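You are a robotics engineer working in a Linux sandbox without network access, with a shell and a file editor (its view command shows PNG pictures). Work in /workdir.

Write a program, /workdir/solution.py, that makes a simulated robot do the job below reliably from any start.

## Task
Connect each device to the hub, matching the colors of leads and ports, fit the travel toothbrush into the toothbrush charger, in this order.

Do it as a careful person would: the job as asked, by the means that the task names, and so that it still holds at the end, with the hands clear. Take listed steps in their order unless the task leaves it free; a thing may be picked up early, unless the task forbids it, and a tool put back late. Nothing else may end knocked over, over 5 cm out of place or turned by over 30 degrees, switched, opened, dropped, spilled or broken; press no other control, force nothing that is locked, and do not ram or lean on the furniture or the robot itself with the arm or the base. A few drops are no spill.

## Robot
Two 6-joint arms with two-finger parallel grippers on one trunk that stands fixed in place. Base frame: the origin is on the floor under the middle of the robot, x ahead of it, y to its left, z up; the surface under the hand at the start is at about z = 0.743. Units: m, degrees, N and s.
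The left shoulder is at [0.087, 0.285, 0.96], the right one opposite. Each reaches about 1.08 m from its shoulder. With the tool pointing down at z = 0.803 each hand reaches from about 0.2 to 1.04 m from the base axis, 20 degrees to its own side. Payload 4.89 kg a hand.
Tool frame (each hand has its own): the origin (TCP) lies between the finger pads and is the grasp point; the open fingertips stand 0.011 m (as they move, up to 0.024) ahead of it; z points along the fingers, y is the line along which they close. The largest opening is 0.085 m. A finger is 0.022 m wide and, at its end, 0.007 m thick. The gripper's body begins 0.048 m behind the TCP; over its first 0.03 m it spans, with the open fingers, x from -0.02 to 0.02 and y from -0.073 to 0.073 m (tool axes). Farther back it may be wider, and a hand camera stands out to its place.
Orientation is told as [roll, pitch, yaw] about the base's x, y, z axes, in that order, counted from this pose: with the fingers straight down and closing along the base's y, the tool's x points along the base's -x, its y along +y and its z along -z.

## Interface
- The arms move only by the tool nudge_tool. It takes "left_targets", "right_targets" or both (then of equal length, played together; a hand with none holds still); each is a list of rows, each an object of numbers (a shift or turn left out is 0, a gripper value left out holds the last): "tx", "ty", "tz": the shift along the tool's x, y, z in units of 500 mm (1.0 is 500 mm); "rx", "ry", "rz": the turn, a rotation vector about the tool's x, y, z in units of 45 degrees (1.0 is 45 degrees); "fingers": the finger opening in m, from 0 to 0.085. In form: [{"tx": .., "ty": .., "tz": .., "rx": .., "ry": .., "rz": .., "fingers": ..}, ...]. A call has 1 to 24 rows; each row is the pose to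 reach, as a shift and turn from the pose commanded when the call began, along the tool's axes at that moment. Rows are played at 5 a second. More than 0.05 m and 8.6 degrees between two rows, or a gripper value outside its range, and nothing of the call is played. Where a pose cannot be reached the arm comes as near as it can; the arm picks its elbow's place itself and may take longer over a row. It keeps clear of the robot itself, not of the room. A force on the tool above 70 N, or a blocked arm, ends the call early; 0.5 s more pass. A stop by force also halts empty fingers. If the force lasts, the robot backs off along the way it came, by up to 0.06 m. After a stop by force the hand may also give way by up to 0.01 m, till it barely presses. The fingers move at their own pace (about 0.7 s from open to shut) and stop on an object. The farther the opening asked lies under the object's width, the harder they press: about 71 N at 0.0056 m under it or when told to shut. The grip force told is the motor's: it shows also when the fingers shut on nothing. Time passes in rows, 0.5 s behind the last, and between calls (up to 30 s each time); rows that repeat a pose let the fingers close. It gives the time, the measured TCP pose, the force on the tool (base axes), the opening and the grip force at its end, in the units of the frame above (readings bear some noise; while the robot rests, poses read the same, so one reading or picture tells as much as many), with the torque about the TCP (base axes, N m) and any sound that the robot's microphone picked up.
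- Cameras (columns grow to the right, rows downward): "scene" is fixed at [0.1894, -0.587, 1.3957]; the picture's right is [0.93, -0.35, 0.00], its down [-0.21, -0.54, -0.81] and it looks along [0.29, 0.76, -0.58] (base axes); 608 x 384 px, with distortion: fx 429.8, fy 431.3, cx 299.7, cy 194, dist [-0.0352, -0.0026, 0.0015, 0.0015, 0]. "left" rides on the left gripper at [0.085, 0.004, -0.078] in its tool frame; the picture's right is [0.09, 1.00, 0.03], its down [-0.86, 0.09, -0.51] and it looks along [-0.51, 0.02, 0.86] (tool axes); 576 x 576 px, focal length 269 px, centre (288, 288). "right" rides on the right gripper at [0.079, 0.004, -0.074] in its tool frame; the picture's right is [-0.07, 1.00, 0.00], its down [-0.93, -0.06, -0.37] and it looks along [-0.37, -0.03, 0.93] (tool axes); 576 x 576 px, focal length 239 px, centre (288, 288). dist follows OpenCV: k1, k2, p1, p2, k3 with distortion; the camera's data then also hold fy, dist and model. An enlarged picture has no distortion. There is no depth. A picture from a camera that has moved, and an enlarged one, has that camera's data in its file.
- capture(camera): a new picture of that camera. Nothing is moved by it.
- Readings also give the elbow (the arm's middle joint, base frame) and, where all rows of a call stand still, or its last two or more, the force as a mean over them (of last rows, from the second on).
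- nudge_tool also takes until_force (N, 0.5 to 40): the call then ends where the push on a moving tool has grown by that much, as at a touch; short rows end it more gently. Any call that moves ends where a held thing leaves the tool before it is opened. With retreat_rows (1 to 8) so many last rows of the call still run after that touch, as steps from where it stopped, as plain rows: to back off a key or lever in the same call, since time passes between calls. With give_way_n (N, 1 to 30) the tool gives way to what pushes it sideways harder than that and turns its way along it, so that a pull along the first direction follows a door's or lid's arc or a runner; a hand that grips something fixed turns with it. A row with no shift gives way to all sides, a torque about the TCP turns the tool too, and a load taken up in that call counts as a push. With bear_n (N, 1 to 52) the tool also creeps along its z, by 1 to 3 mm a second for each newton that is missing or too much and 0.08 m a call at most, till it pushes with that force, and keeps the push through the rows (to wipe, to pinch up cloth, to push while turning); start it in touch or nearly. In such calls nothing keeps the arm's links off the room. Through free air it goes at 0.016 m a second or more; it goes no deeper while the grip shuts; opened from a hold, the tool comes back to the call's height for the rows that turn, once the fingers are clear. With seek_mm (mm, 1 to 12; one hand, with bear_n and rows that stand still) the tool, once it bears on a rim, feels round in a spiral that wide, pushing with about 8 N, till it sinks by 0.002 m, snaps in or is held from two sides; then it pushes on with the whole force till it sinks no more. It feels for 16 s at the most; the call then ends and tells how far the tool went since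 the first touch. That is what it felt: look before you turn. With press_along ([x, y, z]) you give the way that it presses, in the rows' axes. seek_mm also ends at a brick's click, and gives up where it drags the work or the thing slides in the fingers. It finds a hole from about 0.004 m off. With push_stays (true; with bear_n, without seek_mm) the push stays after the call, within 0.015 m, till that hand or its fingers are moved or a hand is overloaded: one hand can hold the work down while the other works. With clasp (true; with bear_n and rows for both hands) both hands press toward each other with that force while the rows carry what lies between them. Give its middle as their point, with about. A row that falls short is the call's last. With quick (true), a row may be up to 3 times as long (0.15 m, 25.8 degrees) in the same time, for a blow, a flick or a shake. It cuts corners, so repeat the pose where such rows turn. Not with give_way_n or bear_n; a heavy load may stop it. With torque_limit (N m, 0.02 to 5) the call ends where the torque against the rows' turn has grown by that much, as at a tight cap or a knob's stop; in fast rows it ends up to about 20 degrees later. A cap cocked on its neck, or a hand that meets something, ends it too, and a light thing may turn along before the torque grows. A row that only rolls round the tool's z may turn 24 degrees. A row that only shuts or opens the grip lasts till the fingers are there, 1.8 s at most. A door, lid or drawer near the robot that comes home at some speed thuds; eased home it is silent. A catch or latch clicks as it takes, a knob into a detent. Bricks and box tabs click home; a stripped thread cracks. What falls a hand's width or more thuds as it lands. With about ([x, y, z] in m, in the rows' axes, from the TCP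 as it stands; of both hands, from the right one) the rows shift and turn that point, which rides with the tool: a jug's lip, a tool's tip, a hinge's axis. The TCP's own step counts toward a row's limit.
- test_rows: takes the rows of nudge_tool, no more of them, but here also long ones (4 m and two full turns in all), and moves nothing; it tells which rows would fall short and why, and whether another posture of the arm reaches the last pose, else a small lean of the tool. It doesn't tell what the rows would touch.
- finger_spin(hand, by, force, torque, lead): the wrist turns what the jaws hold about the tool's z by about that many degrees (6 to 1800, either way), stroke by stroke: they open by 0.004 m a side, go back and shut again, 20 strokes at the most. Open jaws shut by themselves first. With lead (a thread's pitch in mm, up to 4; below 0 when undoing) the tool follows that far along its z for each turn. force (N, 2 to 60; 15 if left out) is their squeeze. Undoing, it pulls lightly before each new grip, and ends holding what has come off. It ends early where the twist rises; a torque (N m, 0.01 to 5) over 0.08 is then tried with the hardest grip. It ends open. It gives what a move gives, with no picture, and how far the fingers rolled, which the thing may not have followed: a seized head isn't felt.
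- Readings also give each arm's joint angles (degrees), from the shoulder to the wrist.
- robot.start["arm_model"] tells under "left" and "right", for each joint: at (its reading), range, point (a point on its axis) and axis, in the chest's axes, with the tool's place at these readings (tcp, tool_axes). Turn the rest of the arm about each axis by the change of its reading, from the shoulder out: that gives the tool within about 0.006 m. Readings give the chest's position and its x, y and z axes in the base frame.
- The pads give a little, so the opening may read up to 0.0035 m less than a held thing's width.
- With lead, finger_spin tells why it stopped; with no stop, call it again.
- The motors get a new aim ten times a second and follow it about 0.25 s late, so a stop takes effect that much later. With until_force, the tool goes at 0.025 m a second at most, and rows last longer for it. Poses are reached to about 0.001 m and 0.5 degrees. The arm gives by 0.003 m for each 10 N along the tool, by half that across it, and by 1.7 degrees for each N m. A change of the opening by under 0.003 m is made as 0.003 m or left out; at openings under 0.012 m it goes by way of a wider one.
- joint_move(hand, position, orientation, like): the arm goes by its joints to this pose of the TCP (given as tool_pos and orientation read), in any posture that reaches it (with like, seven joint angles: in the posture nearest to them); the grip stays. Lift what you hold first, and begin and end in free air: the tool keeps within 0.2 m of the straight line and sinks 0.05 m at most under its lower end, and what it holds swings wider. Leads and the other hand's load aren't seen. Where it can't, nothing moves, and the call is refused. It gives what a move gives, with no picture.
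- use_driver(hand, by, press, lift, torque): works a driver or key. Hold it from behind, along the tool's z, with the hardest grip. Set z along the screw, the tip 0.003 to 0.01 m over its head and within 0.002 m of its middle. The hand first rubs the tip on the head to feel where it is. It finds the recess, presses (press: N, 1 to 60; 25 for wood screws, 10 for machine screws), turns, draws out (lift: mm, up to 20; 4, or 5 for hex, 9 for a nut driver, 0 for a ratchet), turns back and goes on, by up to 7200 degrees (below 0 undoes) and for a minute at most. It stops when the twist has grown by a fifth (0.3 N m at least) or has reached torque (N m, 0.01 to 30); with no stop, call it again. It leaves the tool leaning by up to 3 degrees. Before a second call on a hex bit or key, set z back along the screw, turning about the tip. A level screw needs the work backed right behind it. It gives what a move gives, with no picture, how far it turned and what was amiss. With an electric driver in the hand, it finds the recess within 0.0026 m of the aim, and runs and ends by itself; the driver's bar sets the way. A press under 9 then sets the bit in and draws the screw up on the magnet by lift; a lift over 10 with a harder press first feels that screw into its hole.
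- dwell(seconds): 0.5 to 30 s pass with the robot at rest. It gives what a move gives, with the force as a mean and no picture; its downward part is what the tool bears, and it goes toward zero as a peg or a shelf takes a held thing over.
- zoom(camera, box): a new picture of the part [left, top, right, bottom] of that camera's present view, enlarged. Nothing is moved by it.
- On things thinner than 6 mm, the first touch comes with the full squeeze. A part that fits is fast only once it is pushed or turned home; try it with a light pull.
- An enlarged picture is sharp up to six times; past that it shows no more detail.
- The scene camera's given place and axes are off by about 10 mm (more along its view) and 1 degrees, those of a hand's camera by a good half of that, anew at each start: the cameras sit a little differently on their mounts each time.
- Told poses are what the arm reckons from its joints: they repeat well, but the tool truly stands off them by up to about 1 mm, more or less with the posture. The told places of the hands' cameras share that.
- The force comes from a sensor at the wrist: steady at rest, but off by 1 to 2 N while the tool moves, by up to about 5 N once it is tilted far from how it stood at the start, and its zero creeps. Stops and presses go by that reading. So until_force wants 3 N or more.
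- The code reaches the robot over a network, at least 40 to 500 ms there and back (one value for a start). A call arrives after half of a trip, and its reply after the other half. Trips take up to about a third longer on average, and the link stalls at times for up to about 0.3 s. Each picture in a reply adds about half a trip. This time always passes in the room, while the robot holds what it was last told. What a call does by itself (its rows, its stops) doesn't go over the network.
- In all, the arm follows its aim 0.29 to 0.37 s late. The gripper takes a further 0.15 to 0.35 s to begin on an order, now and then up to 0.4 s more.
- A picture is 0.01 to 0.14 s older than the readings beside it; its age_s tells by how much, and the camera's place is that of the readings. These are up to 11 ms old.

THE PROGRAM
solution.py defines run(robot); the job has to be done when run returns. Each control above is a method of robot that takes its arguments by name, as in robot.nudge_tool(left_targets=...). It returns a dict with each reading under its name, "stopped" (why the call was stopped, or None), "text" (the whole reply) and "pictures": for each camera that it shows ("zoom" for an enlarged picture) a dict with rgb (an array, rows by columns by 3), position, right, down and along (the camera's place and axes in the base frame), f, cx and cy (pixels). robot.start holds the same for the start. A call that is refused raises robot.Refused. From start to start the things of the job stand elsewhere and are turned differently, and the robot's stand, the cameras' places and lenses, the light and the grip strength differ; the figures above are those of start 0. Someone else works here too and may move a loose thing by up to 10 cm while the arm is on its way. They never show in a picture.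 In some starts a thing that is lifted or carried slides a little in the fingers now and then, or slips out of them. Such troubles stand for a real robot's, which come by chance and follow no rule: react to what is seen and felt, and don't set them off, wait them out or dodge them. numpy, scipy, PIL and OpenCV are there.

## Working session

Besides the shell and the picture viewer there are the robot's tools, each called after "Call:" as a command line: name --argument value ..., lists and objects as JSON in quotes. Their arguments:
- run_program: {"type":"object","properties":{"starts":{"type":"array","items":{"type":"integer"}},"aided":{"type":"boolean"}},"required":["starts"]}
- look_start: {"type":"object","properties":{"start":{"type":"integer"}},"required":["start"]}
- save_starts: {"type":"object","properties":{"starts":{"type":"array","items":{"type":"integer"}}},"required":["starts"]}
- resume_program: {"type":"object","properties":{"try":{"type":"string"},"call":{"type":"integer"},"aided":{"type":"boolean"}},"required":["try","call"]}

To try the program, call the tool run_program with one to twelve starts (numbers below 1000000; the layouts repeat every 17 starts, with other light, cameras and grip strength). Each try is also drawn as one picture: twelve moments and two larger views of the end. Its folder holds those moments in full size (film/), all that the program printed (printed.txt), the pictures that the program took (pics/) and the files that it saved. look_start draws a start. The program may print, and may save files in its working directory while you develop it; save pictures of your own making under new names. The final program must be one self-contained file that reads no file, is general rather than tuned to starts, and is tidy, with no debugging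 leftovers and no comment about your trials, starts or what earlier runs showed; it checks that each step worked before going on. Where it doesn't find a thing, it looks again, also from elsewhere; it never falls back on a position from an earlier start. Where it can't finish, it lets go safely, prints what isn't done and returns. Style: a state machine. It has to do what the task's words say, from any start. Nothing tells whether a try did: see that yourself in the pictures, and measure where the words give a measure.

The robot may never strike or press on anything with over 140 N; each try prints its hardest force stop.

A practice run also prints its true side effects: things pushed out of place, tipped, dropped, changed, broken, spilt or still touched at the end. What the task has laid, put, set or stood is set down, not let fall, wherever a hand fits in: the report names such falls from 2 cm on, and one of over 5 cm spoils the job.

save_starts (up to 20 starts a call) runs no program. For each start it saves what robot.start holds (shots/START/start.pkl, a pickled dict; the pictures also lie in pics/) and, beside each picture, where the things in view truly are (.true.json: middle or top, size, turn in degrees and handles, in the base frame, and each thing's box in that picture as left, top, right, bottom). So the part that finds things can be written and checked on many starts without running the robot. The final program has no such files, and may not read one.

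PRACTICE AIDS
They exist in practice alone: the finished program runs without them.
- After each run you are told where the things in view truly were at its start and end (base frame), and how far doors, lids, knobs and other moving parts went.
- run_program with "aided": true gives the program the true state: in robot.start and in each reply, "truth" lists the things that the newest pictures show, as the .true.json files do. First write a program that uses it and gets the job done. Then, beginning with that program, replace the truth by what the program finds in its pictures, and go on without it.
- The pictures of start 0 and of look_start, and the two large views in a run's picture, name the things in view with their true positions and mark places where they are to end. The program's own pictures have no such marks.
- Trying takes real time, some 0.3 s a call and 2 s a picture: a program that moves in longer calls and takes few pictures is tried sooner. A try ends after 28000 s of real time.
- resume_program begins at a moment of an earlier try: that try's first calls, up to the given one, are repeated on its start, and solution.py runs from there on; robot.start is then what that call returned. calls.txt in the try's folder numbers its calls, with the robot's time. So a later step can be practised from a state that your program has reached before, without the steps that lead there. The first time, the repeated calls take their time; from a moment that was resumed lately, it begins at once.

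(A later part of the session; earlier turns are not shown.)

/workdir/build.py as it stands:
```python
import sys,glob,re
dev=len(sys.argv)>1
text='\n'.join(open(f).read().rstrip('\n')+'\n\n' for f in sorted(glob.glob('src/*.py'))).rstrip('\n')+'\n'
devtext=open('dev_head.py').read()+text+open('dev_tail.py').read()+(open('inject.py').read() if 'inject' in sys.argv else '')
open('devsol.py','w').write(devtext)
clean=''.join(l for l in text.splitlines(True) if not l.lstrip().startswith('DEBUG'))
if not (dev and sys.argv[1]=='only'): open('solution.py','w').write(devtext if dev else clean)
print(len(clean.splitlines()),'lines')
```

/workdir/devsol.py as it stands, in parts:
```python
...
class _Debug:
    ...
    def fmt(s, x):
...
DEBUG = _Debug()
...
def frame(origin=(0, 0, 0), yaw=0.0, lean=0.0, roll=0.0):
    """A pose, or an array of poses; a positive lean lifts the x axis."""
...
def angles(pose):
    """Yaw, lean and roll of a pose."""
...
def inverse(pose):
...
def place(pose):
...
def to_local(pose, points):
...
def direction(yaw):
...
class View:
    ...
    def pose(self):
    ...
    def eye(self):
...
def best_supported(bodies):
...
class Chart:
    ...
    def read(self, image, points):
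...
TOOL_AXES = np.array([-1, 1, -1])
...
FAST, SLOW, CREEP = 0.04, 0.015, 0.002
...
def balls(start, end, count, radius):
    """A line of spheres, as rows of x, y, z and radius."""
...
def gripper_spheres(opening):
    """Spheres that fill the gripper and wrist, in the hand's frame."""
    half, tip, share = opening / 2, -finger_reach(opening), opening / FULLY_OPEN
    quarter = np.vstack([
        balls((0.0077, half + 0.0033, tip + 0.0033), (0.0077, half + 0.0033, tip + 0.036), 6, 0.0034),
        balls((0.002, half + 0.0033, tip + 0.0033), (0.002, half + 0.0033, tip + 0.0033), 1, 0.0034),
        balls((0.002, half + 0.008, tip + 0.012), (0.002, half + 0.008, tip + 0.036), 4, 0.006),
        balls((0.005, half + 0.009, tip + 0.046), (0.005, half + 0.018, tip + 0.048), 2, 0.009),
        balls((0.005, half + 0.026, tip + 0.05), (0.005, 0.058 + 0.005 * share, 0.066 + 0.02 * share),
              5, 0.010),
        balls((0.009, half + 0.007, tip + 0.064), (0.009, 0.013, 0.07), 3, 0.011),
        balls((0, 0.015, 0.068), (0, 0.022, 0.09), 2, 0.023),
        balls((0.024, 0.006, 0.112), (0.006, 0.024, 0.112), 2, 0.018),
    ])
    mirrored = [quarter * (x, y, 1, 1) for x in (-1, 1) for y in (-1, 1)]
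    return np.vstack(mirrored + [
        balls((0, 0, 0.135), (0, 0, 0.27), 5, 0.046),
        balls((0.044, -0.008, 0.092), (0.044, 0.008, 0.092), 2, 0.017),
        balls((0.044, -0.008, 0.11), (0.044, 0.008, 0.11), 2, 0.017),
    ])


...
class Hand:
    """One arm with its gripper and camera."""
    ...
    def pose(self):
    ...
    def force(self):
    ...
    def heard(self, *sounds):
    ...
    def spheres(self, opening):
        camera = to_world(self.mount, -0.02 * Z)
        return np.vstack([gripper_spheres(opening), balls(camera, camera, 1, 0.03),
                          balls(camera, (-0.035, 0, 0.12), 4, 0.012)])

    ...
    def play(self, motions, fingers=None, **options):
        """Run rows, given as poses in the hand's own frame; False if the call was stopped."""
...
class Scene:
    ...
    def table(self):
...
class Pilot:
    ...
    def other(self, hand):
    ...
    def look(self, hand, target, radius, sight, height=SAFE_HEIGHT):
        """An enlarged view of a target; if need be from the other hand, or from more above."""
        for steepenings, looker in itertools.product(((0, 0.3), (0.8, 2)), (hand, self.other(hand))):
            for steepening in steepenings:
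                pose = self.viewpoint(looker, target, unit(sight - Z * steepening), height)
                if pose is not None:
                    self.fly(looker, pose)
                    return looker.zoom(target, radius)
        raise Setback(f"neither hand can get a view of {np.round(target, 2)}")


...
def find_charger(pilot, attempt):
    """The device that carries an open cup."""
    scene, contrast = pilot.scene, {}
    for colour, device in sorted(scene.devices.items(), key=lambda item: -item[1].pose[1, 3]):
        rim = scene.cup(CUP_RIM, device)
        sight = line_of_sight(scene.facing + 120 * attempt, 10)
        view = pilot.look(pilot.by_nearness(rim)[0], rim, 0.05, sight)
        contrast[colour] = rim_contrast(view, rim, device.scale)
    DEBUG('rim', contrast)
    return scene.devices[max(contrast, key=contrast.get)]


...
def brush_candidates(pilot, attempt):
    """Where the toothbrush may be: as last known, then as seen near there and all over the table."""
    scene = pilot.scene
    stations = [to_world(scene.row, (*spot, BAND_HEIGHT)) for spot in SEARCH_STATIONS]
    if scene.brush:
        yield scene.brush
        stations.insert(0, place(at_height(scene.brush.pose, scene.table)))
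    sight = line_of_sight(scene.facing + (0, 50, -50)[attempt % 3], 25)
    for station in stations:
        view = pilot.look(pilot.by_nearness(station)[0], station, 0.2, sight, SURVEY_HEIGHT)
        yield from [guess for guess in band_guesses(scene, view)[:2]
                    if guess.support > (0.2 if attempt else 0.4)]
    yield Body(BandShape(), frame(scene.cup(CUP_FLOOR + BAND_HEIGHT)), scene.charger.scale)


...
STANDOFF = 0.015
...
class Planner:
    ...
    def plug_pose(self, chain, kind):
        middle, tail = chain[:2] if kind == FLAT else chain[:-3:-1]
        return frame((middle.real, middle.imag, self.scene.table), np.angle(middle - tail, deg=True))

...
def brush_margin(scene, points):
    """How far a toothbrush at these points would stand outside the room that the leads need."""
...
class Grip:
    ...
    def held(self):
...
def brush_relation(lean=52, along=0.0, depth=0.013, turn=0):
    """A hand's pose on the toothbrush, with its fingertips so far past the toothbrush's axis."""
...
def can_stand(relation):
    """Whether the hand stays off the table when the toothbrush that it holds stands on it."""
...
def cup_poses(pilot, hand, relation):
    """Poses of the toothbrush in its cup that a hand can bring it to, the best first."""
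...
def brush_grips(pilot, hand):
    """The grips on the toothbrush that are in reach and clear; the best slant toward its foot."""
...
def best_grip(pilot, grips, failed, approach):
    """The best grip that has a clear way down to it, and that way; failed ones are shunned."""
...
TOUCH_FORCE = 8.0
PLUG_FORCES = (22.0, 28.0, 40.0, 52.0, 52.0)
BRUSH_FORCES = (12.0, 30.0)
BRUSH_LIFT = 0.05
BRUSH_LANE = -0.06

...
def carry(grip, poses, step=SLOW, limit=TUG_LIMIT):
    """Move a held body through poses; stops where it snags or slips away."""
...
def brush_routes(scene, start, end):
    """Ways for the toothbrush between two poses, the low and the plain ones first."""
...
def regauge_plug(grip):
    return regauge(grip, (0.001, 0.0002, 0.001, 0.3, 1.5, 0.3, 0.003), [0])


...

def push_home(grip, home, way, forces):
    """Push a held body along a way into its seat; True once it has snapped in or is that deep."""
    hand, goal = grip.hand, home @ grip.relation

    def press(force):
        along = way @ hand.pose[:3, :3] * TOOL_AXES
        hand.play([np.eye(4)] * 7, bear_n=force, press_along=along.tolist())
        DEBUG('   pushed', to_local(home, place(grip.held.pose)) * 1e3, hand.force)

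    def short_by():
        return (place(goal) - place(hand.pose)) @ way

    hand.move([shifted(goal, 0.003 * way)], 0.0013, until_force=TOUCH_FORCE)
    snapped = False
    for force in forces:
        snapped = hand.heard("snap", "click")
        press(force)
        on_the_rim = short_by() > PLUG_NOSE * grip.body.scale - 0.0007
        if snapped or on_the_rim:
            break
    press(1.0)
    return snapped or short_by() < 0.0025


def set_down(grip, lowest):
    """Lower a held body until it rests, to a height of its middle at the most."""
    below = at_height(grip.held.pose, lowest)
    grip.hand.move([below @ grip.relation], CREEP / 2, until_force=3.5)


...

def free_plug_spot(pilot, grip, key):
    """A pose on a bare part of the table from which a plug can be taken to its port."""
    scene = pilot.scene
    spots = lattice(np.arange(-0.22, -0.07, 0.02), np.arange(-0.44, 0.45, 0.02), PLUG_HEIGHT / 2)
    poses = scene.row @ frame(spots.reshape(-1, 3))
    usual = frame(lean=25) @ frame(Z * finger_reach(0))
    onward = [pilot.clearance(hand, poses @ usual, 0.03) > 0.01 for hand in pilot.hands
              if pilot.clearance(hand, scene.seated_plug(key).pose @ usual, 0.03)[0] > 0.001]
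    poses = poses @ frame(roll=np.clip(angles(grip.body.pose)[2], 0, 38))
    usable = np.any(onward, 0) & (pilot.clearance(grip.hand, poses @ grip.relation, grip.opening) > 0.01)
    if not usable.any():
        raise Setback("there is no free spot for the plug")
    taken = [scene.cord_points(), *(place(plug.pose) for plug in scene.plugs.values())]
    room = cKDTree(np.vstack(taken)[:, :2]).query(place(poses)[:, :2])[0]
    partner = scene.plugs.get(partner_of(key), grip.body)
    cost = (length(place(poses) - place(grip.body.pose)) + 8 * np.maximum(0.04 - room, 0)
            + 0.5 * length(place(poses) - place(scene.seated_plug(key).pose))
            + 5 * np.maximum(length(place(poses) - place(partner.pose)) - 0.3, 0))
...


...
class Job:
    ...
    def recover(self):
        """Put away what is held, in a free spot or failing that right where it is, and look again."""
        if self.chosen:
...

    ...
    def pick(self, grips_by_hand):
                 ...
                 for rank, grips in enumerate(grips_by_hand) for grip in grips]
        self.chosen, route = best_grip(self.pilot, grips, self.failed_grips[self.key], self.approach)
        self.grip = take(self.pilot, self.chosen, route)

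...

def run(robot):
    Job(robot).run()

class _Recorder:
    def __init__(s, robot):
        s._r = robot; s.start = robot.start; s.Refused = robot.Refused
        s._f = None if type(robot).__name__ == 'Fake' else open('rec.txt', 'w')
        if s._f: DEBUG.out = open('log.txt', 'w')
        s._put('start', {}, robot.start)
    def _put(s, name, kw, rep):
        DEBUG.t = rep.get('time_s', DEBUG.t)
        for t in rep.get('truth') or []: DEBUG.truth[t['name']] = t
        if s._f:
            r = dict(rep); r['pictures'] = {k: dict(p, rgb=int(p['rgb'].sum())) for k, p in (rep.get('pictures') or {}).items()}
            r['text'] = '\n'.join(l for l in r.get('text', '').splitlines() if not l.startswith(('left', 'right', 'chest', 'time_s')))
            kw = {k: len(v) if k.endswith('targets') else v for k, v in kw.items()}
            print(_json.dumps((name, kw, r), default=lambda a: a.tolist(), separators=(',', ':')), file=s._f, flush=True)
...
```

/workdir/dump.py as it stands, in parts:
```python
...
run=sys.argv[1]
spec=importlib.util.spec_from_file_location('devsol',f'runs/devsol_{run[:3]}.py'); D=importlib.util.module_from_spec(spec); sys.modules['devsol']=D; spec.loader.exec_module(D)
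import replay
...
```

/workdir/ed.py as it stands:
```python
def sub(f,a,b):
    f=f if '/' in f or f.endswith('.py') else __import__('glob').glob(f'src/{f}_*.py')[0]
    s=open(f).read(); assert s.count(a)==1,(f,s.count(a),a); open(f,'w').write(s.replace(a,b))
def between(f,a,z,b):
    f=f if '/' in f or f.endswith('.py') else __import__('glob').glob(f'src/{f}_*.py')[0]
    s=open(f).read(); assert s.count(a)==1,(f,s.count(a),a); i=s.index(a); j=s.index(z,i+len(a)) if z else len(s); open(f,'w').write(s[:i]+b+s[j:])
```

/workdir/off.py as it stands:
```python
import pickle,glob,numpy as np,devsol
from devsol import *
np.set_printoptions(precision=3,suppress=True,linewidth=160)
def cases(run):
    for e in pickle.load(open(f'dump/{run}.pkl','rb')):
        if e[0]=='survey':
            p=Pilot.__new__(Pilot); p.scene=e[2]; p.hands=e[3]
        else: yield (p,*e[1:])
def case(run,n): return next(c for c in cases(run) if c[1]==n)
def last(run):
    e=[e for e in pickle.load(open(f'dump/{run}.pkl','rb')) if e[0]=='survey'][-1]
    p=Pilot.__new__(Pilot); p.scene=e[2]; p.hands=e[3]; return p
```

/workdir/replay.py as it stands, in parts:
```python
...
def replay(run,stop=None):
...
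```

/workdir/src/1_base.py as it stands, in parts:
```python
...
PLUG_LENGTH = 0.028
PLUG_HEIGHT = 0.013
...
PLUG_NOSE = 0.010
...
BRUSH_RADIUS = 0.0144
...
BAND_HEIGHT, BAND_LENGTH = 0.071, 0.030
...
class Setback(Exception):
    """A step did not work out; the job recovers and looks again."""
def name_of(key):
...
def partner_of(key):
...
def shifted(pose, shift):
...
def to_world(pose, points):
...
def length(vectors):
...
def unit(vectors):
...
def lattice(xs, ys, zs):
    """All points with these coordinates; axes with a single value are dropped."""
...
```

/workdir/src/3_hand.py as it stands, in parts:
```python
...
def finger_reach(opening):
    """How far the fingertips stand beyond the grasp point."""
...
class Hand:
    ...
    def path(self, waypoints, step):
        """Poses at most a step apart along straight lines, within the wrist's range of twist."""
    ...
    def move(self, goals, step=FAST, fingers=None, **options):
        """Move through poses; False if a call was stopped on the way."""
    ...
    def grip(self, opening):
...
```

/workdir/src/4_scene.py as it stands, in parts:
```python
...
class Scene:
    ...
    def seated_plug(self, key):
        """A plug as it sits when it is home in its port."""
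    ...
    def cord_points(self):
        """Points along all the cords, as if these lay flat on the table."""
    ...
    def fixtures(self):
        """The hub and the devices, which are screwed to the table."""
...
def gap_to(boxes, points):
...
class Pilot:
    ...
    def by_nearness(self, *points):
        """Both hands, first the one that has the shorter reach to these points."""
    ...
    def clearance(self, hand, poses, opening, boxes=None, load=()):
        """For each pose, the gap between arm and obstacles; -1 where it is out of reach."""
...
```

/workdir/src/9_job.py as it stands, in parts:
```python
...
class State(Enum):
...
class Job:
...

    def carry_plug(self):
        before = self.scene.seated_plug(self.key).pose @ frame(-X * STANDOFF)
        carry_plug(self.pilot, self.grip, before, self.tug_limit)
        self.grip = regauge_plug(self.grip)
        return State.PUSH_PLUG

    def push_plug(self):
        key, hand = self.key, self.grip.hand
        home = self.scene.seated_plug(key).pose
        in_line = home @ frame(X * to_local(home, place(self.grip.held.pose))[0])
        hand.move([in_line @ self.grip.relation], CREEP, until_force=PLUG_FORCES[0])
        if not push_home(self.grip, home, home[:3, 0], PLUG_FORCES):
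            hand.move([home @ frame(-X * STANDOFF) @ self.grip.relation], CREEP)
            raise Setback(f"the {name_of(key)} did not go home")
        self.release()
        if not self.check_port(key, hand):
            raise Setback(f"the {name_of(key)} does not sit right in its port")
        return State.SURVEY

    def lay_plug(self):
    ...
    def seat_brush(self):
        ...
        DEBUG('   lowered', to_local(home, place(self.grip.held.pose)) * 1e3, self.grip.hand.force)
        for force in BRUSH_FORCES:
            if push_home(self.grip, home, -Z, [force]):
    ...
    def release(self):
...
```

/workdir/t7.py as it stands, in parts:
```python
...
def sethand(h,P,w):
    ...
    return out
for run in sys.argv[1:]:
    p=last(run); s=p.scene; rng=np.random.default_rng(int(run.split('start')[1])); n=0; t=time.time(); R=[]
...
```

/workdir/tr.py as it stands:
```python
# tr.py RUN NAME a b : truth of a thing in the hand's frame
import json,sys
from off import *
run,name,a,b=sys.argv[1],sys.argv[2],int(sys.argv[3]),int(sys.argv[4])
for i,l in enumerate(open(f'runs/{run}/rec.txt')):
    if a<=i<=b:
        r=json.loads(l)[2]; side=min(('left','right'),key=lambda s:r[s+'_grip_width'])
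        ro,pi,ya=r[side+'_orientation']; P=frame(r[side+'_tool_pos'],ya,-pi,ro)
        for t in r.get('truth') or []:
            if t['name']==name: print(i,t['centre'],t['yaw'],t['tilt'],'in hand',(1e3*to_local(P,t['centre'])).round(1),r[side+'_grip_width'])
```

```bash
cd /workdir && sed -i "s/    if a<=i<=b:/    if a<=i<=b and 'left_grip_width' in l:/" tr.py; python3 tr.py 016_start31 'orange flat plug' 286 290; python3 tr.py 016_start18 'blue round plug' 214 219;  python3 tr.py 016_start18 'blue round plug' 247 255; python3 calls.py 016_start18 214-219 247-255 | cut -c1-125; grep -B8 -m1 "pushed \[-2.[0-9]*.*-5[0-9]\." runs/015_start21/log.txt | cut -c1-140
```

```text
286 [0.522, 0.142, 0.767] -84.0 92 in hand [ -0.5   0.3 -23.9] 0.0168
288 [0.523, 0.14, 0.764] -83.0 90 in hand [ -1.2  -0.4 -25.9] 0.0165
289 [0.529, 0.142, 0.763] -84.0 89 in hand [ -1.5  -0.3 -26.5] 0.0165
290 [0.529, 0.142, 0.764] -84.0 89 in hand [ -1.4  -0.1 -26. ] 0.0168
214 [0.528, -0.174, 0.758] -88.0 93 in hand [  0.1   0.5 -23.5] 0.0133
216 [0.528, -0.173, 0.758] -89.0 90 in hand [ -0.3   1.  -24.1] 0.0133
217 [0.534, -0.173, 0.758] -89.0 90 in hand [  0.    1.  -23.6] 0.0133
218 [0.534, -0.173, 0.759] -89.0 89 in hand [ -0.    1.1 -23.5] 0.0133
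219 [0.534, -0.173, 0.758] -89.0 90 in hand [ -0.2   1.  -23.9] 0.0133
247 [0.527, -0.175, 0.759] -89.0 90 in hand [  1.6  -0.5 -24. ] 0.0133
249 [0.527, -0.174, 0.759] -89.0 89 in hand [  1.8   0.3 -24.1] 0.0133
250 [0.534, -0.174, 0.759] -89.0 89 in hand [  1.4   0.3 -23.6] 0.0133
251 [0.534, -0.174, 0.759] -89.0 88 in hand [  1.2   0.3 -23.9] 0.0133
252 [0.537, -0.174, 0.76] -88.0 88 in hand [  1.2  -0.1 -23.6] 0.0133
253 [0.542, -0.174, 0.76] -89.0 88 in hand [  1.4  -0.5 -23.8] 0.0133
254 [0.542, -0.174, 0.76] -89.0 88 in hand [  1.4  -0.5 -23.9] 0.0133
255 [0.542, -0.174, 0.759] -88.0 90 in hand [  1.4  -0.4 -24.3] 0.0133
214 {'right': 17, 'until': 5.0} 563.9 [0.518, -0.1748, 0.7793] [0.0, -24.9, 1.7] F [-0.5, -1.0, -0.5] M [0.11, -0.09, 0.09] 0
215 zoom right
216 {'right': 7, 'until': 22.0} 566.5 [0.5192, -0.1742, 0.7804] [0.1, -22.2, 1.0] F [-0.3, 0.3, -0.2] M [-0.06, -0.05, 0.01] 
217 {'right': 17, 'until': 8.0} 569.0 [0.5251, -0.1742, 0.7799] [0.1, -22.1, 1.0] F [-3.0, -1.4, -1.0] M [0.18, -0.18, 0.09] 
218 {'right': 7, 'bear_': 22.0, 'press': [-0.93, 0.0, 0.38]} 571.3 [0.5256, -0.1743, 0.7809] [0.0, -21.1, 1.2] F [-24.3, -2.4
219 {'right': 7, 'bear_': 1.0, 'press': [-0.93, 0.0, 0.36]} 573.5 [0.5252, -0.1742, 0.7802] [0.1, -22.2, 1.1] F [-1.6, 0.4, -
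247 {'left_': 17, 'until': 5.0} 682.0 [0.5149, -0.1746, 0.7798] [-0.4, -26.3, 1.4] F [-2.0, -0.6, 0.7] M [0.08, -0.23, 0.05] 
248 zoom left
249 {'left_': 4, 'until': 22.0} 684.0 [0.515, -0.1747, 0.78] [0.4, -25.5, 1.1] F [-2.3, -1.1, 0.4] M [0.15, -0.31, 0.06] 0.01
250 {'left_': 17, 'until': 8.0} 686.8 [0.5227, -0.1747, 0.7798] [0.5, -25.1, 1.0] F [-2.7, -1.5, 1.1] M [0.14, -0.18, 0.05] 0
251 {'left_': 7, 'bear_': 22.0, 'press': [-0.91, 0.0, 0.42]} 689.0 [0.523, -0.1747, 0.7802] [0.5, -24.5, 1.0] F [-22.4, 2.7, 
252 {'left_': 7, 'bear_': 28.0, 'press': [-0.91, 0.0, 0.41]} 691.3 [0.5262, -0.1744, 0.781] [0.6, -24.4, 1.1] F [-28.5, 5.7, 
253 {'left_': 7, 'bear_': 40.0, 'press': [-0.91, -0.0, 0.41]} 693.5 [0.531, -0.174, 0.7812] [0.8, -24.1, 0.9] F [-38.6, 6.9, 
254 {'left_': 7, 'bear_': 52.0, 'press': [-0.91, 0.0, 0.41]} 695.8 [0.531, -0.1741, 0.7813] [1.0, -23.9, 0.8] F [-52.6, 9.9, 
255 {'left_': 7, 'bear_': 1.0, 'press': [-0.91, 0.0, 0.41]} 698.0 [0.5302, -0.174, 0.7803] [0.2, -25.7, 1.3] F [-1.8, 2.2, 2.
```

```bash
cd /workdir && ./lg 016_start18 0 150 'miss|brush|survey|== |hover|carry route' | grep -B4 -A7 -m1 "pushed \[-[78]" | cut -c1-140; cat > mkexp.py <<'E'
import sys
src=open('devsol.py').read()
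src+='''
def run(robot):
    side=min(('left','right'),key=lambda s:robot.start[s+'_grip_width'])
    h=Hand.__new__(Hand); h.robot=robot; h.side=side; h.bias=np.zeros(3); h.reply=robot.start
    P0=h.pose; way=direction(angles(P0)[0]); total=np.zeros(3)
    for f in (16,22,28,34,40,46,52,52,1):
        side_force=h.force-way*(h.force@way)
        shift=GAIN*side_force if f>1 else -total
        total=total+shift
        rows=[frame(shift@h.pose[:3,:3])]*7
        if WIG and f>1:
            nose=frame(to_local(h.pose,place(h.pose)-0.024*h.pose[:3,2]+0.022*way))
            rows=[rows[0]@nose@frame(yaw=y*WIG,roll=r*WIG,lean=l*WIG)@inverse(nose) for y,r,l in [(1,1,0)]*2+[(0,0,1)]*2+[(-1,-1,0)]*2+[(0,0,-1)]*2+[(0,0,0)]*3]
        h.play(rows,bear_n=f,press_along=(way@h.pose[:3,:3]*TOOL_AXES).tolist())
        print(f,(1e3*(place(h.pose)-place(P0))).round(1),h.force,'SNAP' if h.heard('snap') else '')
'''.replace('GAIN',sys.argv[1]).replace('WIG',sys.argv[2])
open('solution.py','w').write(src)
E
python3 mkexp.py 0.00015 0
```

```text
(no output)
```

```bash
cd /workdir && grep -m1 -B3 -A7 "pushed \[-[78]" runs/016_start18/log.txt | cut -c1-140
```

```text
[153 378s] regauge [0.9, 0.3, -0.5] ylr [0.0, 1.7, -0.0] 0.7822
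[153 378s] == PUSH_PLUG (green round)
[155 383s]    >> stopped in row 10 (left hand): the force on the tool changed by as much as was asked; the commanded pose now lies on the ro
[156 386s]    pushed [-7.73, 0.14, 0.54] [-19.0, 0.3, 3.4]
[157 388s]    pushed [-7.69, 0.04, 0.77] [-27.4, 0.5, 5.8]
[158 390s]    pushed [-7.72, 0.16, 1.06] [-39.9, 0.5, 9.7]
[159 392s]    pushed [-7.5, 0.19, 1.34] [-53.2, 1.8, 12.2]
[160 395s]    pushed [-7.4, 0.19, 1.44] [-53.4, 1.6, 12.3]
[161 397s]    >> heard: snap
[161 397s]    pushed [0.15, 0.47, 1.56] [-2.1, -0.2, 3.5]
[165 411s] port (green round) [0.0, 0.0, 0.1] ylr [0.5, -0.3, -0.1] 0.9404 home ERR [0.1, -0.1, -2.1] -1 tilt 88
```

Call:
resume_program --try "016_start18" --call 155

```text
start 18: the program ran to its end; ended at 404 s after 9 calls; force stops 0; side effects: ch green lead unit is still touched; picture: runs/017_start18/film.png
truly, at the start (base frame, m): green lead middle [0.328, 0.254, 0.735]; green flat plug middle [0.397, 0.356, 0.739], turned -65.0 degrees; green round plug middle [0.477, 0.229, 0.74], turned -85.0 degrees; orange lead middle [0.295, -0.272, 0.735]; orange flat plug middle [0.352, -0.129, 0.739], turned -43.0 degrees; orange round plug middle [0.442, -0.354, 0.74], turned -68.0 degrees; blue lead middle [0.36, -0.004, 0.735]; blue flat plug middle [0.287, 0.157, 0.739], turned -11.0 degrees; blue round plug middle [0.503, 0.044, 0.74], turned -14.0 degrees; travel toothbrush middle [0.562, -0.226, 0.821], turned -62.0 degrees; toothbrush charger top [0.583, 0.187, 0.782], turned -89.0 degrees
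truly, at the end (base frame, m): green lead middle [0.362, 0.235, 0.739]; green flat plug middle [0.397, 0.356, 0.739], turned -66.0 degrees; green round plug middle [0.533, 0.186, 0.76], turned -88.0 degrees; orange lead middle [0.295, -0.272, 0.735]; orange flat plug middle [0.352, -0.129, 0.739], turned -43.0 degrees; orange round plug middle [0.442, -0.354, 0.74], turned -68.0 degrees; blue lead middle [0.435, -0.045, 0.735]; blue flat plug middle [0.515, -0.025, 0.739], turned -111.0 degrees; blue round plug middle [0.503, 0.042, 0.74], turned -5.0 degrees; travel toothbrush middle [0.603, -0.317, 0.821], turned -105.0 degrees; toothbrush charger top [0.583, 0.187, 0.782], turned -89.0 degrees
16 [0.1 0.  0.2] [-15.7   0.4   3.2] 
22 [0.4 0.  0.5] [-23.7   0.4   4.8] 
28 [6.  0.4 1.6] [-20.6   0.5   3.1] 
34 [8.2 0.5 1.5] [-34.4   1.9   6.5] SNAP
40 [8.2 0.5 1.6] [-39.9  -0.4   4.9] 
46 [8.4 0.5 1.8] [-45.4   0.6   4. ] 
52 [8.5 0.5 2. ] [-50.5  -1.8   2. ] 
52 [8.6 0.4 2.2] [-50.7  -1.4   1.8] 
1 [7.6 0.4 0.8] [-1.9  1.8  1.5]
```

```bash
cd /workdir && python3 mkexp.py 0.0002 1.5
```

```text
(no output)
```

Call:
resume_program --try "016_start18" --call 155

```text
start 18: the program ran to its end; ended at 410 s after 9 calls; force stops 0; side effects: ch green lead unit is still touched; picture: runs/018_start18/film.png
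truly, at the start (base frame, m): green lead middle [0.328, 0.254, 0.735]; green flat plug middle [0.397, 0.356, 0.739], turned -65.0 degrees; green round plug middle [0.477, 0.229, 0.74], turned -85.0 degrees; orange lead middle [0.295, -0.272, 0.735]; orange flat plug middle [0.352, -0.129, 0.739], turned -43.0 degrees; orange round plug middle [0.442, -0.354, 0.74], turned -68.0 degrees; blue lead middle [0.36, -0.004, 0.735]; blue flat plug middle [0.287, 0.157, 0.739], turned -11.0 degrees; blue round plug middle [0.503, 0.044, 0.74], turned -14.0 degrees; travel toothbrush middle [0.562, -0.226, 0.821], turned -62.0 degrees; toothbrush charger top [0.583, 0.187, 0.782], turned -89.0 degrees
truly, at the end (base frame, m): green lead middle [0.362, 0.235, 0.739]; green round plug middle [0.533, 0.186, 0.76], turned -88.0 degrees; orange lead middle [0.295, -0.272, 0.735]; orange flat plug middle [0.352, -0.129, 0.739], turned -43.0 degrees; orange round plug middle [0.442, -0.354, 0.74], turned -68.0 degrees; blue lead middle [0.435, -0.045, 0.735]; blue flat plug middle [0.515, -0.025, 0.739], turned -111.0 degrees; blue round plug middle [0.503, 0.042, 0.74], turned -5.0 degrees; travel toothbrush middle [0.603, -0.317, 0.821], turned -105.0 degrees; toothbrush charger top [0.583, 0.187, 0.782], turned -89.0 degrees
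16 [0.6 0.1 0.3] [-16.7   0.2   4.9] 
22 [3.5 0.5 1.6] [-24.3   0.6   4.1] 
28 [6.8 0.5 2. ] [-27.8   0.4   4.7] 
34 [8.6 0.5 2. ] [-35.1  -0.2   4. ] SNAP
40 [8.7 0.5 2.2] [-39.   -0.8   2.2] 
46 [8.8 0.5 2.2] [-46.8  -0.5   2.5] 
52 [9.1 0.6 2.4] [-50.3  -1.1   0.4] 
52 [9.2 0.7 2.1] [-50.7  -0.9   0.5] 
1 [8.1 0.3 0.9] [-0.8  1.6  2. ]
```

```bash
cd /workdir && cat > e.py <<'E'
from ed import *
between('8','def push_home','def set_down','''def push_home(grip, home, tip, forces, most_at_mouth):
    """Push a held body, tip first, into its seat; True once it has snapped in or is that deep.

    Between the presses the hand yields sideways, and it rocks a body that does not go on.
    """
    hand, goal, way = grip.hand, home @ grip.relation, unit(home[:3, :3] @ tip)
    pivot = inverse(grip.relation) @ frame(tip)
    still, rocking = [np.eye(4)] * 7, pivot @ frame(0 * Z, *ROCKING.T) @ inverse(pivot)

    def press(force, shift, motions):
        axes = hand.pose[:3, :3]
        hand.play(frame(shift @ axes) @ motions, bear_n=force,
                  press_along=(way @ axes * TOOL_AXES).tolist())
        DEBUG('   pushed', to_local(home, place(grip.held.pose)) * 1e3, hand.force)

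    def short_by():
        return (place(goal) - place(hand.pose)) @ way

    unloaded, yielded, snapped = hand.force, np.zeros(3), False
    hand.move([shifted(goal, 0.003 * way)], 0.0013, until_force=TOUCH_FORCE)
    for force in forces:
        snapped, load = hand.heard("snap", "click"), hand.force - unloaded
        shift = YIELD_PER_NEWTON * (load - way * (load @ way))
        yielded += shift
        press(force, shift, rocking if force > forces[0] and short_by() > 0.003 else still)
        if snapped or force >= most_at_mouth and short_by() > 0.006:
            break
    press(1.0, -yielded, still)
    return snapped or short_by() < 0.0025


''')
sub('8','''PLUG_FORCES = (22.0, 28.0, 40.0, 52.0, 52.0)
BRUSH_FORCES = (12.0, 30.0)
''','''PLUG_FORCES = (20.0, 26.0, 34.0, 43.0, 52.0, 52.0)
BRUSH_FORCES = (8.0, 14.0)
YIELD_PER_NEWTON = 0.00017
# Yaw, lean and roll for each row of a rocking press.
ROCKING = 1.5 * np.repeat([(1, 0, 1), (0, 1, 0), (-1, 0, -1), (0, -1, 0), (0, 0, 0)], 2, axis=0)
''')
sub('8','(0.001, 0.0002, 0.001, 0.3, 1.5, 0.3, 0.003), [0])','(0.001, 0.0002, 0.0015, 0.3, 1.5, 2, 0.003), [0, 0.004])')
between('9','''    def carry_plug''','''        self.release()
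        if not self.check_port''','''    def carry_plug(self):
        before = self.scene.seated_plug(self.key).pose @ frame(-X * STANDOFF)
        carry_plug(self.pilot, self.grip, before, self.tug_limit)
        self.grip = regauge_plug(self.grip)
        return State.PUSH_PLUG

    def push_plug(self):
        key, hand = self.key, self.grip.hand
        home, nose = self.scene.seated_plug(key).pose, X * (PLUG_LENGTH / 2 + PLUG_NOSE)
        for most_at_mouth in PLUG_FORCES[1::2]:
            in_line = home @ frame(X * to_local(home, place(self.grip.held.pose))[0])
            hand.move([in_line @ self.grip.relation], CREEP, until_force=PLUG_FORCES[0])
            if push_home(self.grip, home, nose, PLUG_FORCES, most_at_mouth):
                break
            carry(self.grip, [home @ frame(-X * STANDOFF)], CREEP, limit=40.0)
            self.grip = regauge_plug(self.grip)
        else:
            raise Setback(f"the {name_of(key)} did not go home")
''')
between('9','''        for force in BRUSH_FORCES:''','''                self.release()''','''        for forces in (BRUSH_FORCES, 2 * np.array(BRUSH_FORCES)):
            if push_home(self.grip, home, -Z * BAND_HEIGHT, forces, forces[-1]):
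''')
sub('9','''        for forces in (BRUSH_FORCES, 2 * np.array(BRUSH_FORCES)):''','''        for forces in BRUSH_FORCES:''')
sub('8','BRUSH_FORCES = (8.0, 14.0)','BRUSH_FORCES = [(8.0, 14.0), (20.0, 30.0)]')
between('8','def free_plug_spot',None,'''def cheapest_spot(poses, costs, usable):
    if not np.any(usable):
        raise Setback("there is no free spot to put the thing")
    return poses[np.where(usable, costs, np.inf).argmin()]


def room_beside_leads(scene, points):
    """How far points lie from the nearest cord or plug, as seen from above."""
    taken = [scene.cord_points(), *(place(plug.pose) for plug in scene.plugs.values())]
    return cKDTree(np.vstack(taken)[:, :2]).query(points[:, :2])[0]


def free_plug_spot(pilot, grip, key):
    """A pose on a bare part of the table from which a plug can be taken to its port."""
    scene, home = pilot.scene, pilot.scene.seated_plug(key).pose
    spots = lattice(np.arange(-0.22, -0.07, 0.02), np.arange(-0.44, 0.45, 0.02), PLUG_HEIGHT / 2)
    spots = to_world(scene.row, spots.reshape(-1, 3))
    usual = frame(lean=25) @ frame(Z * finger_reach(0))
    onward = [pilot.clearance(hand, frame(spots, scene.facing) @ usual, 0.03) > 0.01
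              for hand in pilot.hands if pilot.clearance(hand, home @ usual, 0.03)[0] > 0.001]
    poses = frame(spots, scene.facing, roll=np.clip(angles(grip.body.pose)[2], 0, TIPPING_ROLL))
    reached = pilot.clearance(grip.hand, poses @ grip.relation, grip.opening) > 0.01
    partner = scene.plugs.get(partner_of(key), grip.body)
    costs = (length(spots - place(grip.body.pose)) + 0.5 * length(spots - place(home))
             + 8 * np.maximum(0.04 - room_beside_leads(scene, spots), 0)
             + 5 * np.maximum(length(spots - place(partner.pose)) - 0.3, 0))
    return cheapest_spot(poses, costs, reached & np.any(onward, 0))


def free_brush_spot(pilot, grip):
    """A pose off the leads, upright if that can be, from which the toothbrush can go on."""
    scene, poses = pilot.scene, []
    stances = [(BRUSH_RADIUS, -90, 0.1)] + [(BAND_HEIGHT, 0, 0.04)] * int(can_stand(grip.relation))
    for height, lean, room in stances:
        spots = lattice(np.arange(-0.2, 0.26, 0.03), np.arange(-0.51, 0.52, 0.03), 0)
        spots = to_world(scene.row, spots.reshape(-1, 3) + Z * height * grip.body.scale)
        free = np.min([brush_margin(scene, spots), room_beside_leads(scene, spots),
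                       gap_to(scene.fixtures(), spots) - 0.04], 0) > room
        poses += [frame(spots, scene.facing + yaw, lean)[free] for yaw in (0, -40, 40)]
    poses, usual = np.concatenate(poses), brush_relation()
    onward = [pilot.clearance(hand, poses @ usual, 0.06, scene.room()) > 0.02
              for hand in pilot.hands if cup_poses(pilot, hand, usual)]
    reached = pilot.clearance(grip.hand, poses @ grip.relation, 0.06, scene.room()) > 0.02
    costs = length(place(poses) - place(grip.held.pose)) + 0.5 * (1 - poses[:, 2, 2])
    return cheapest_spot(poses, costs, reached & np.any(onward, 0))
''')
sub('8','BRUSH_LIFT = 0.05\n','''# A flat plug that stood on its edge tips onto its face when let go at this roll.
TIPPING_ROLL = 38
BRUSH_LIFT = 0.05
''')
sub('5','''    return scene.devices[max(contrast, key=contrast.get)]''','''    second, best = sorted(contrast, key=contrast.get)[-2:]
    if contrast[best] < 2 * contrast[second]:
        raise Setback("the charger cannot be told from the other devices")
    return scene.devices[best]''')
E
python3 e.py && python3 build.py only; cat > t11.py <<'E'
import sys,os,importlib.util,numpy as np
run=sys.argv[1]
spec=importlib.util.spec_from_file_location('devsol',f'runs/devsol_{run[:3]}.py'); D=importlib.util.module_from_spec(spec); sys.modules['devsol']=D; spec.loader.exec_module(D)
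import replay
D.DEBUG.out=open(os.devnull,'w'); D.print=lambda *a,**k:None
f=D.fit
def fit(body,views,spread,*a,**k):
    r=f(body,views,spread,*a,**k)
    if tuple(spread)==(0.001, 0.0002, 0.001, 0.3, 1.5, 0.3, 0.003):
        n=D.best_supported([f(D.replace(body,pose=D.shifted(body.pose,-D.Z*s)),views,(0.001, 0.0002, 0.0015, 0.3, 1.5, 2, 0.003),*a,**k) for s in (0,0.004)])
        print(D.DEBUG.n,body.shape.kind[0],D.DEBUG.fmt(D.inverse(r.pose)@n.pose),round(r.support,2),round(n.support,2))
    return r
D.fit=fit
replay.replay(run,int(sys.argv[2]))
E
python3 t11.py 016_start29 345 > /tmp/a & python3 t11.py 016_start18 260; wait; cat /tmp/a
```

```text
2135 lines
153 r [0.5, 0.0, -0.3] ylr [0.1, 0.3, -0.0] 0.78 0.8
215 r [0.4, 0.0, -0.2] ylr [0.7, 0.3, 0.1] 0.62 0.69
248 r [0.6, 0.1, -0.3] ylr [0.8, 0.4, 0.0] 0.5 0.55
stop
128 f [0.1, 0.0, -0.1] ylr [0.1, 0.1, 0.0] 0.92 0.92
157 r [0.1, 0.0, -0.1] ylr [0.6, -0.1, 0.1] 0.81 0.82
221 r [-0.2, -0.0, 0.1] ylr [0.5, -0.2, 0.1] 0.83 0.84
279 f [0.6, 0.1, -0.7] ylr [3.3, 1.0, -0.1] 0.46 0.42
343 f [0.1, 0.2, -0.0] ylr [1.1, -0.1, 0.1] 0.69 0.66
stop
```

```bash
cd /workdir && sed -i 's/0.0015, 0.3, 1.5, 2, 0.003/0.0015, 3, 1.5, 0.6, 0.003/' t11.py src/8_handle.py; python3 t11.py 016_start29 345 > /tmp/a & python3 t11.py 016_start18 260; python3 t11.py 016_start32 260; wait; cat /tmp/a
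```

```text
153 r [0.4, 0.0, -0.3] ylr [0.1, 0.4, -1.5] 0.78 0.82
215 r [0.2, -0.0, -0.1] ylr [-0.0, 0.0, -1.5] 0.62 0.66
248 r [0.1, 0.0, -0.0] ylr [0.9, 0.1, 2.3] 0.5 0.5
stop
180 f [0.1, -0.1, -0.0] ylr [-0.8, -0.0, -0.7] 0.76 0.73
210 r [0.3, 0.0, -0.2] ylr [0.2, 0.3, 0.8] 0.69 0.71
239 f [0.3, -0.0, -0.2] ylr [-0.1, 0.3, 0.1] 0.86 0.86
stop
128 f [-0.0, 0.0, 0.0] ylr [0.0, -0.1, 0.6] 0.92 0.93
157 r [-0.1, 0.0, 0.0] ylr [0.3, -0.1, 0.0] 0.81 0.83
221 r [0.7, 0.0, -0.3] ylr [-0.1, 0.3, -0.3] 0.83 0.82
279 f [-0.0, 0.0, -0.6] ylr [0.6, 0.4, -6.6] 0.46 0.47
343 f [0.1, -0.0, -0.1] ylr [0.2, -0.0, 0.5] 0.69 0.69
stop
```

```bash
cd /workdir && sed -i 's/0.0015, 3, 1.5, 0.6, 0.003/0.0015, 3, 1.5, 0.4, 0.003/' src/8_handle.py; cat > e.py <<'E'
from ed import *
between('3','''    quarter = np.vstack([''','''        balls((0.009, half + 0.007''','''    pad, knuckle = half + 0.0033, (0.005, 0.058 + 0.005 * share, 0.066 + 0.02 * share)
    quarter = np.vstack([
        balls((0.0077, pad, tip + 0.0033), (0.0077, pad, tip + 0.036), 6, 0.0034),
        (0.002, pad, tip + 0.0033, 0.0034),
        balls((0.002, half + 0.008, tip + 0.012), (0.002, half + 0.008, tip + 0.036), 4, 0.006),
        balls((0.005, half + 0.009, tip + 0.046), (0.005, half + 0.018, tip + 0.048), 2, 0.009),
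        balls((0.005, half + 0.026, tip + 0.05), knuckle, 5, 0.010),
''')
sub('3','balls(camera, camera, 1, 0.03)','(*camera, 0.03)')
between('4','''        for steepenings, looker in''','''            for steepening in''','''        lookers = hand, self.other(hand)
        for steepenings, looker in itertools.product(((0, 0.3), (0.8, 2)), lookers):
''')
sub('6','"""Where the toothbrush may be: as last known, then as seen near there and all over the table."""','"""Where the toothbrush may be: as last known, then as seen near there and anywhere else."""')
sub('7','''        return frame((middle.real, middle.imag, self.scene.table), np.angle(middle - tail, deg=True))''','''        yaw = np.angle(middle - tail, deg=True)
        return frame((middle.real, middle.imag, self.scene.table), yaw)''')
sub('9','"""Put away what is held, in a free spot or failing that right where it is, and look again."""','"""Put down what is held, in a free spot or else right where it is, and look again."""')
sub('9','''        self.chosen, route = best_grip(self.pilot, grips, self.failed_grips[self.key], self.approach)''','''        failed = self.failed_grips[self.key]
        self.chosen, route = best_grip(self.pilot, grips, failed, self.approach)''')
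E
python3 e.py; python3 build.py; awk 'length>100{print FNR": "$0}' solution.py; python3 -m pyflakes solution.py 2>&1 | head; python3 build.py dev inject; cp devsol.py runs/devsol_019.py; timeout 300 python3 t7.py 016_start31 & timeout 300 python3 t7.py 016_start25; wait
```

```text
2138 lines
python3.13: No module named pyflakes
2138 lines
016_start31 ['rx FAIL no clear way to [ 0.84 -0.27] 68', 'l+', 'r+', 'r+', 'lLl+', 'l+', 'l+', 'l+', 'l+', 'l+'] 54
016_start25 ['r+', 'r+', 'lxLl+', 'l+', 'l+', 'r+', 'l+', 'r+', 'l+', 'r+'] 57
```

```bash
cd /workdir && cat > t12.py <<'E'
exec(open('t7.py').read().split('for run in sys')[0])
p=last('016_start31'); s=p.scene
s.brush=replace(s.brush,pose=frame((0.84,-0.27,s.table+0.0134),68,-90))
G=[replace(g,cost=g.cost+2*r) for r,h in enumerate(p.by_nearness(place(s.brush.pose))) for g in brush_grips(p,h)]
g,_=best_grip(p,G,[],0.07); sethand(g.hand,g.pose,g.width)
spot=free_brush_spot(p,g); print(DEBUG.fmt(g.pose),DEBUG.fmt(g.relation),DEBUG.fmt(spot),DEBUG.fmt(s.row))
for z in (0,0.05,0.1,0.2): print([p.clearance(g.hand,shifted(q,Z*z)@g.relation,0.03,s.room()) for q in (spot,g.body.pose)])
R=[[q@g.relation for q in r] for r in brush_routes(s,g.held.pose,shifted(spot,Z*.05))]
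print(np.array([p.clearance(g.hand,g.hand.path(r,0.012),0.03,s.room()).min() for r in R]))
E
python3 t12.py
```

```text
[844.3, -259.4, 769.5] ylr [68.0, -38.0, 0.0] [-14.6, 0.0, 11.4] ylr [0.0, 52.0, 0.0] [847.1, -264.7, 807.6] ylr [6.2, 0.0, 0.0] [556.4, 96.0, 741.5] ylr [6.2, -0.0, 0.0]
[array([0.052]), array([0.017])]
[array([0.102]), array([0.017])]
[array([0.118]), array([0.017])]
[array([0.131]), array([-1.])]
[ 0.017  0.017  0.017  0.017  0.017  0.017 -1.     0.017 -1.     0.017 -1.     0.013 -1.     0.017 -1.     0.017 -1.     0.013 -1.     0.013 -1.     0.017
 -1.     0.017 -1.     0.009 -1.     0.012 -1.    -1.    -1.    -1.    -1.    -1.    -1.    -1.    -1.    -1.    -1.    -1.    -1.    -1.    -1.    -1.
 -1.    -1.    -1.    -1.    -1.    -1.    -1.    -1.    -1.    -1.    -1.    -1.    -1.    -1.    -1.    -1.    -1.    -1.    -1.    -1.    -1.    -1.
 -1.    -1.    -1.    -1.    -1.    -1.    -1.    -1.    -1.    -1.    -1.    -1.    -1.    -1.    -1.    -1.    -1.    -1.   ]
```

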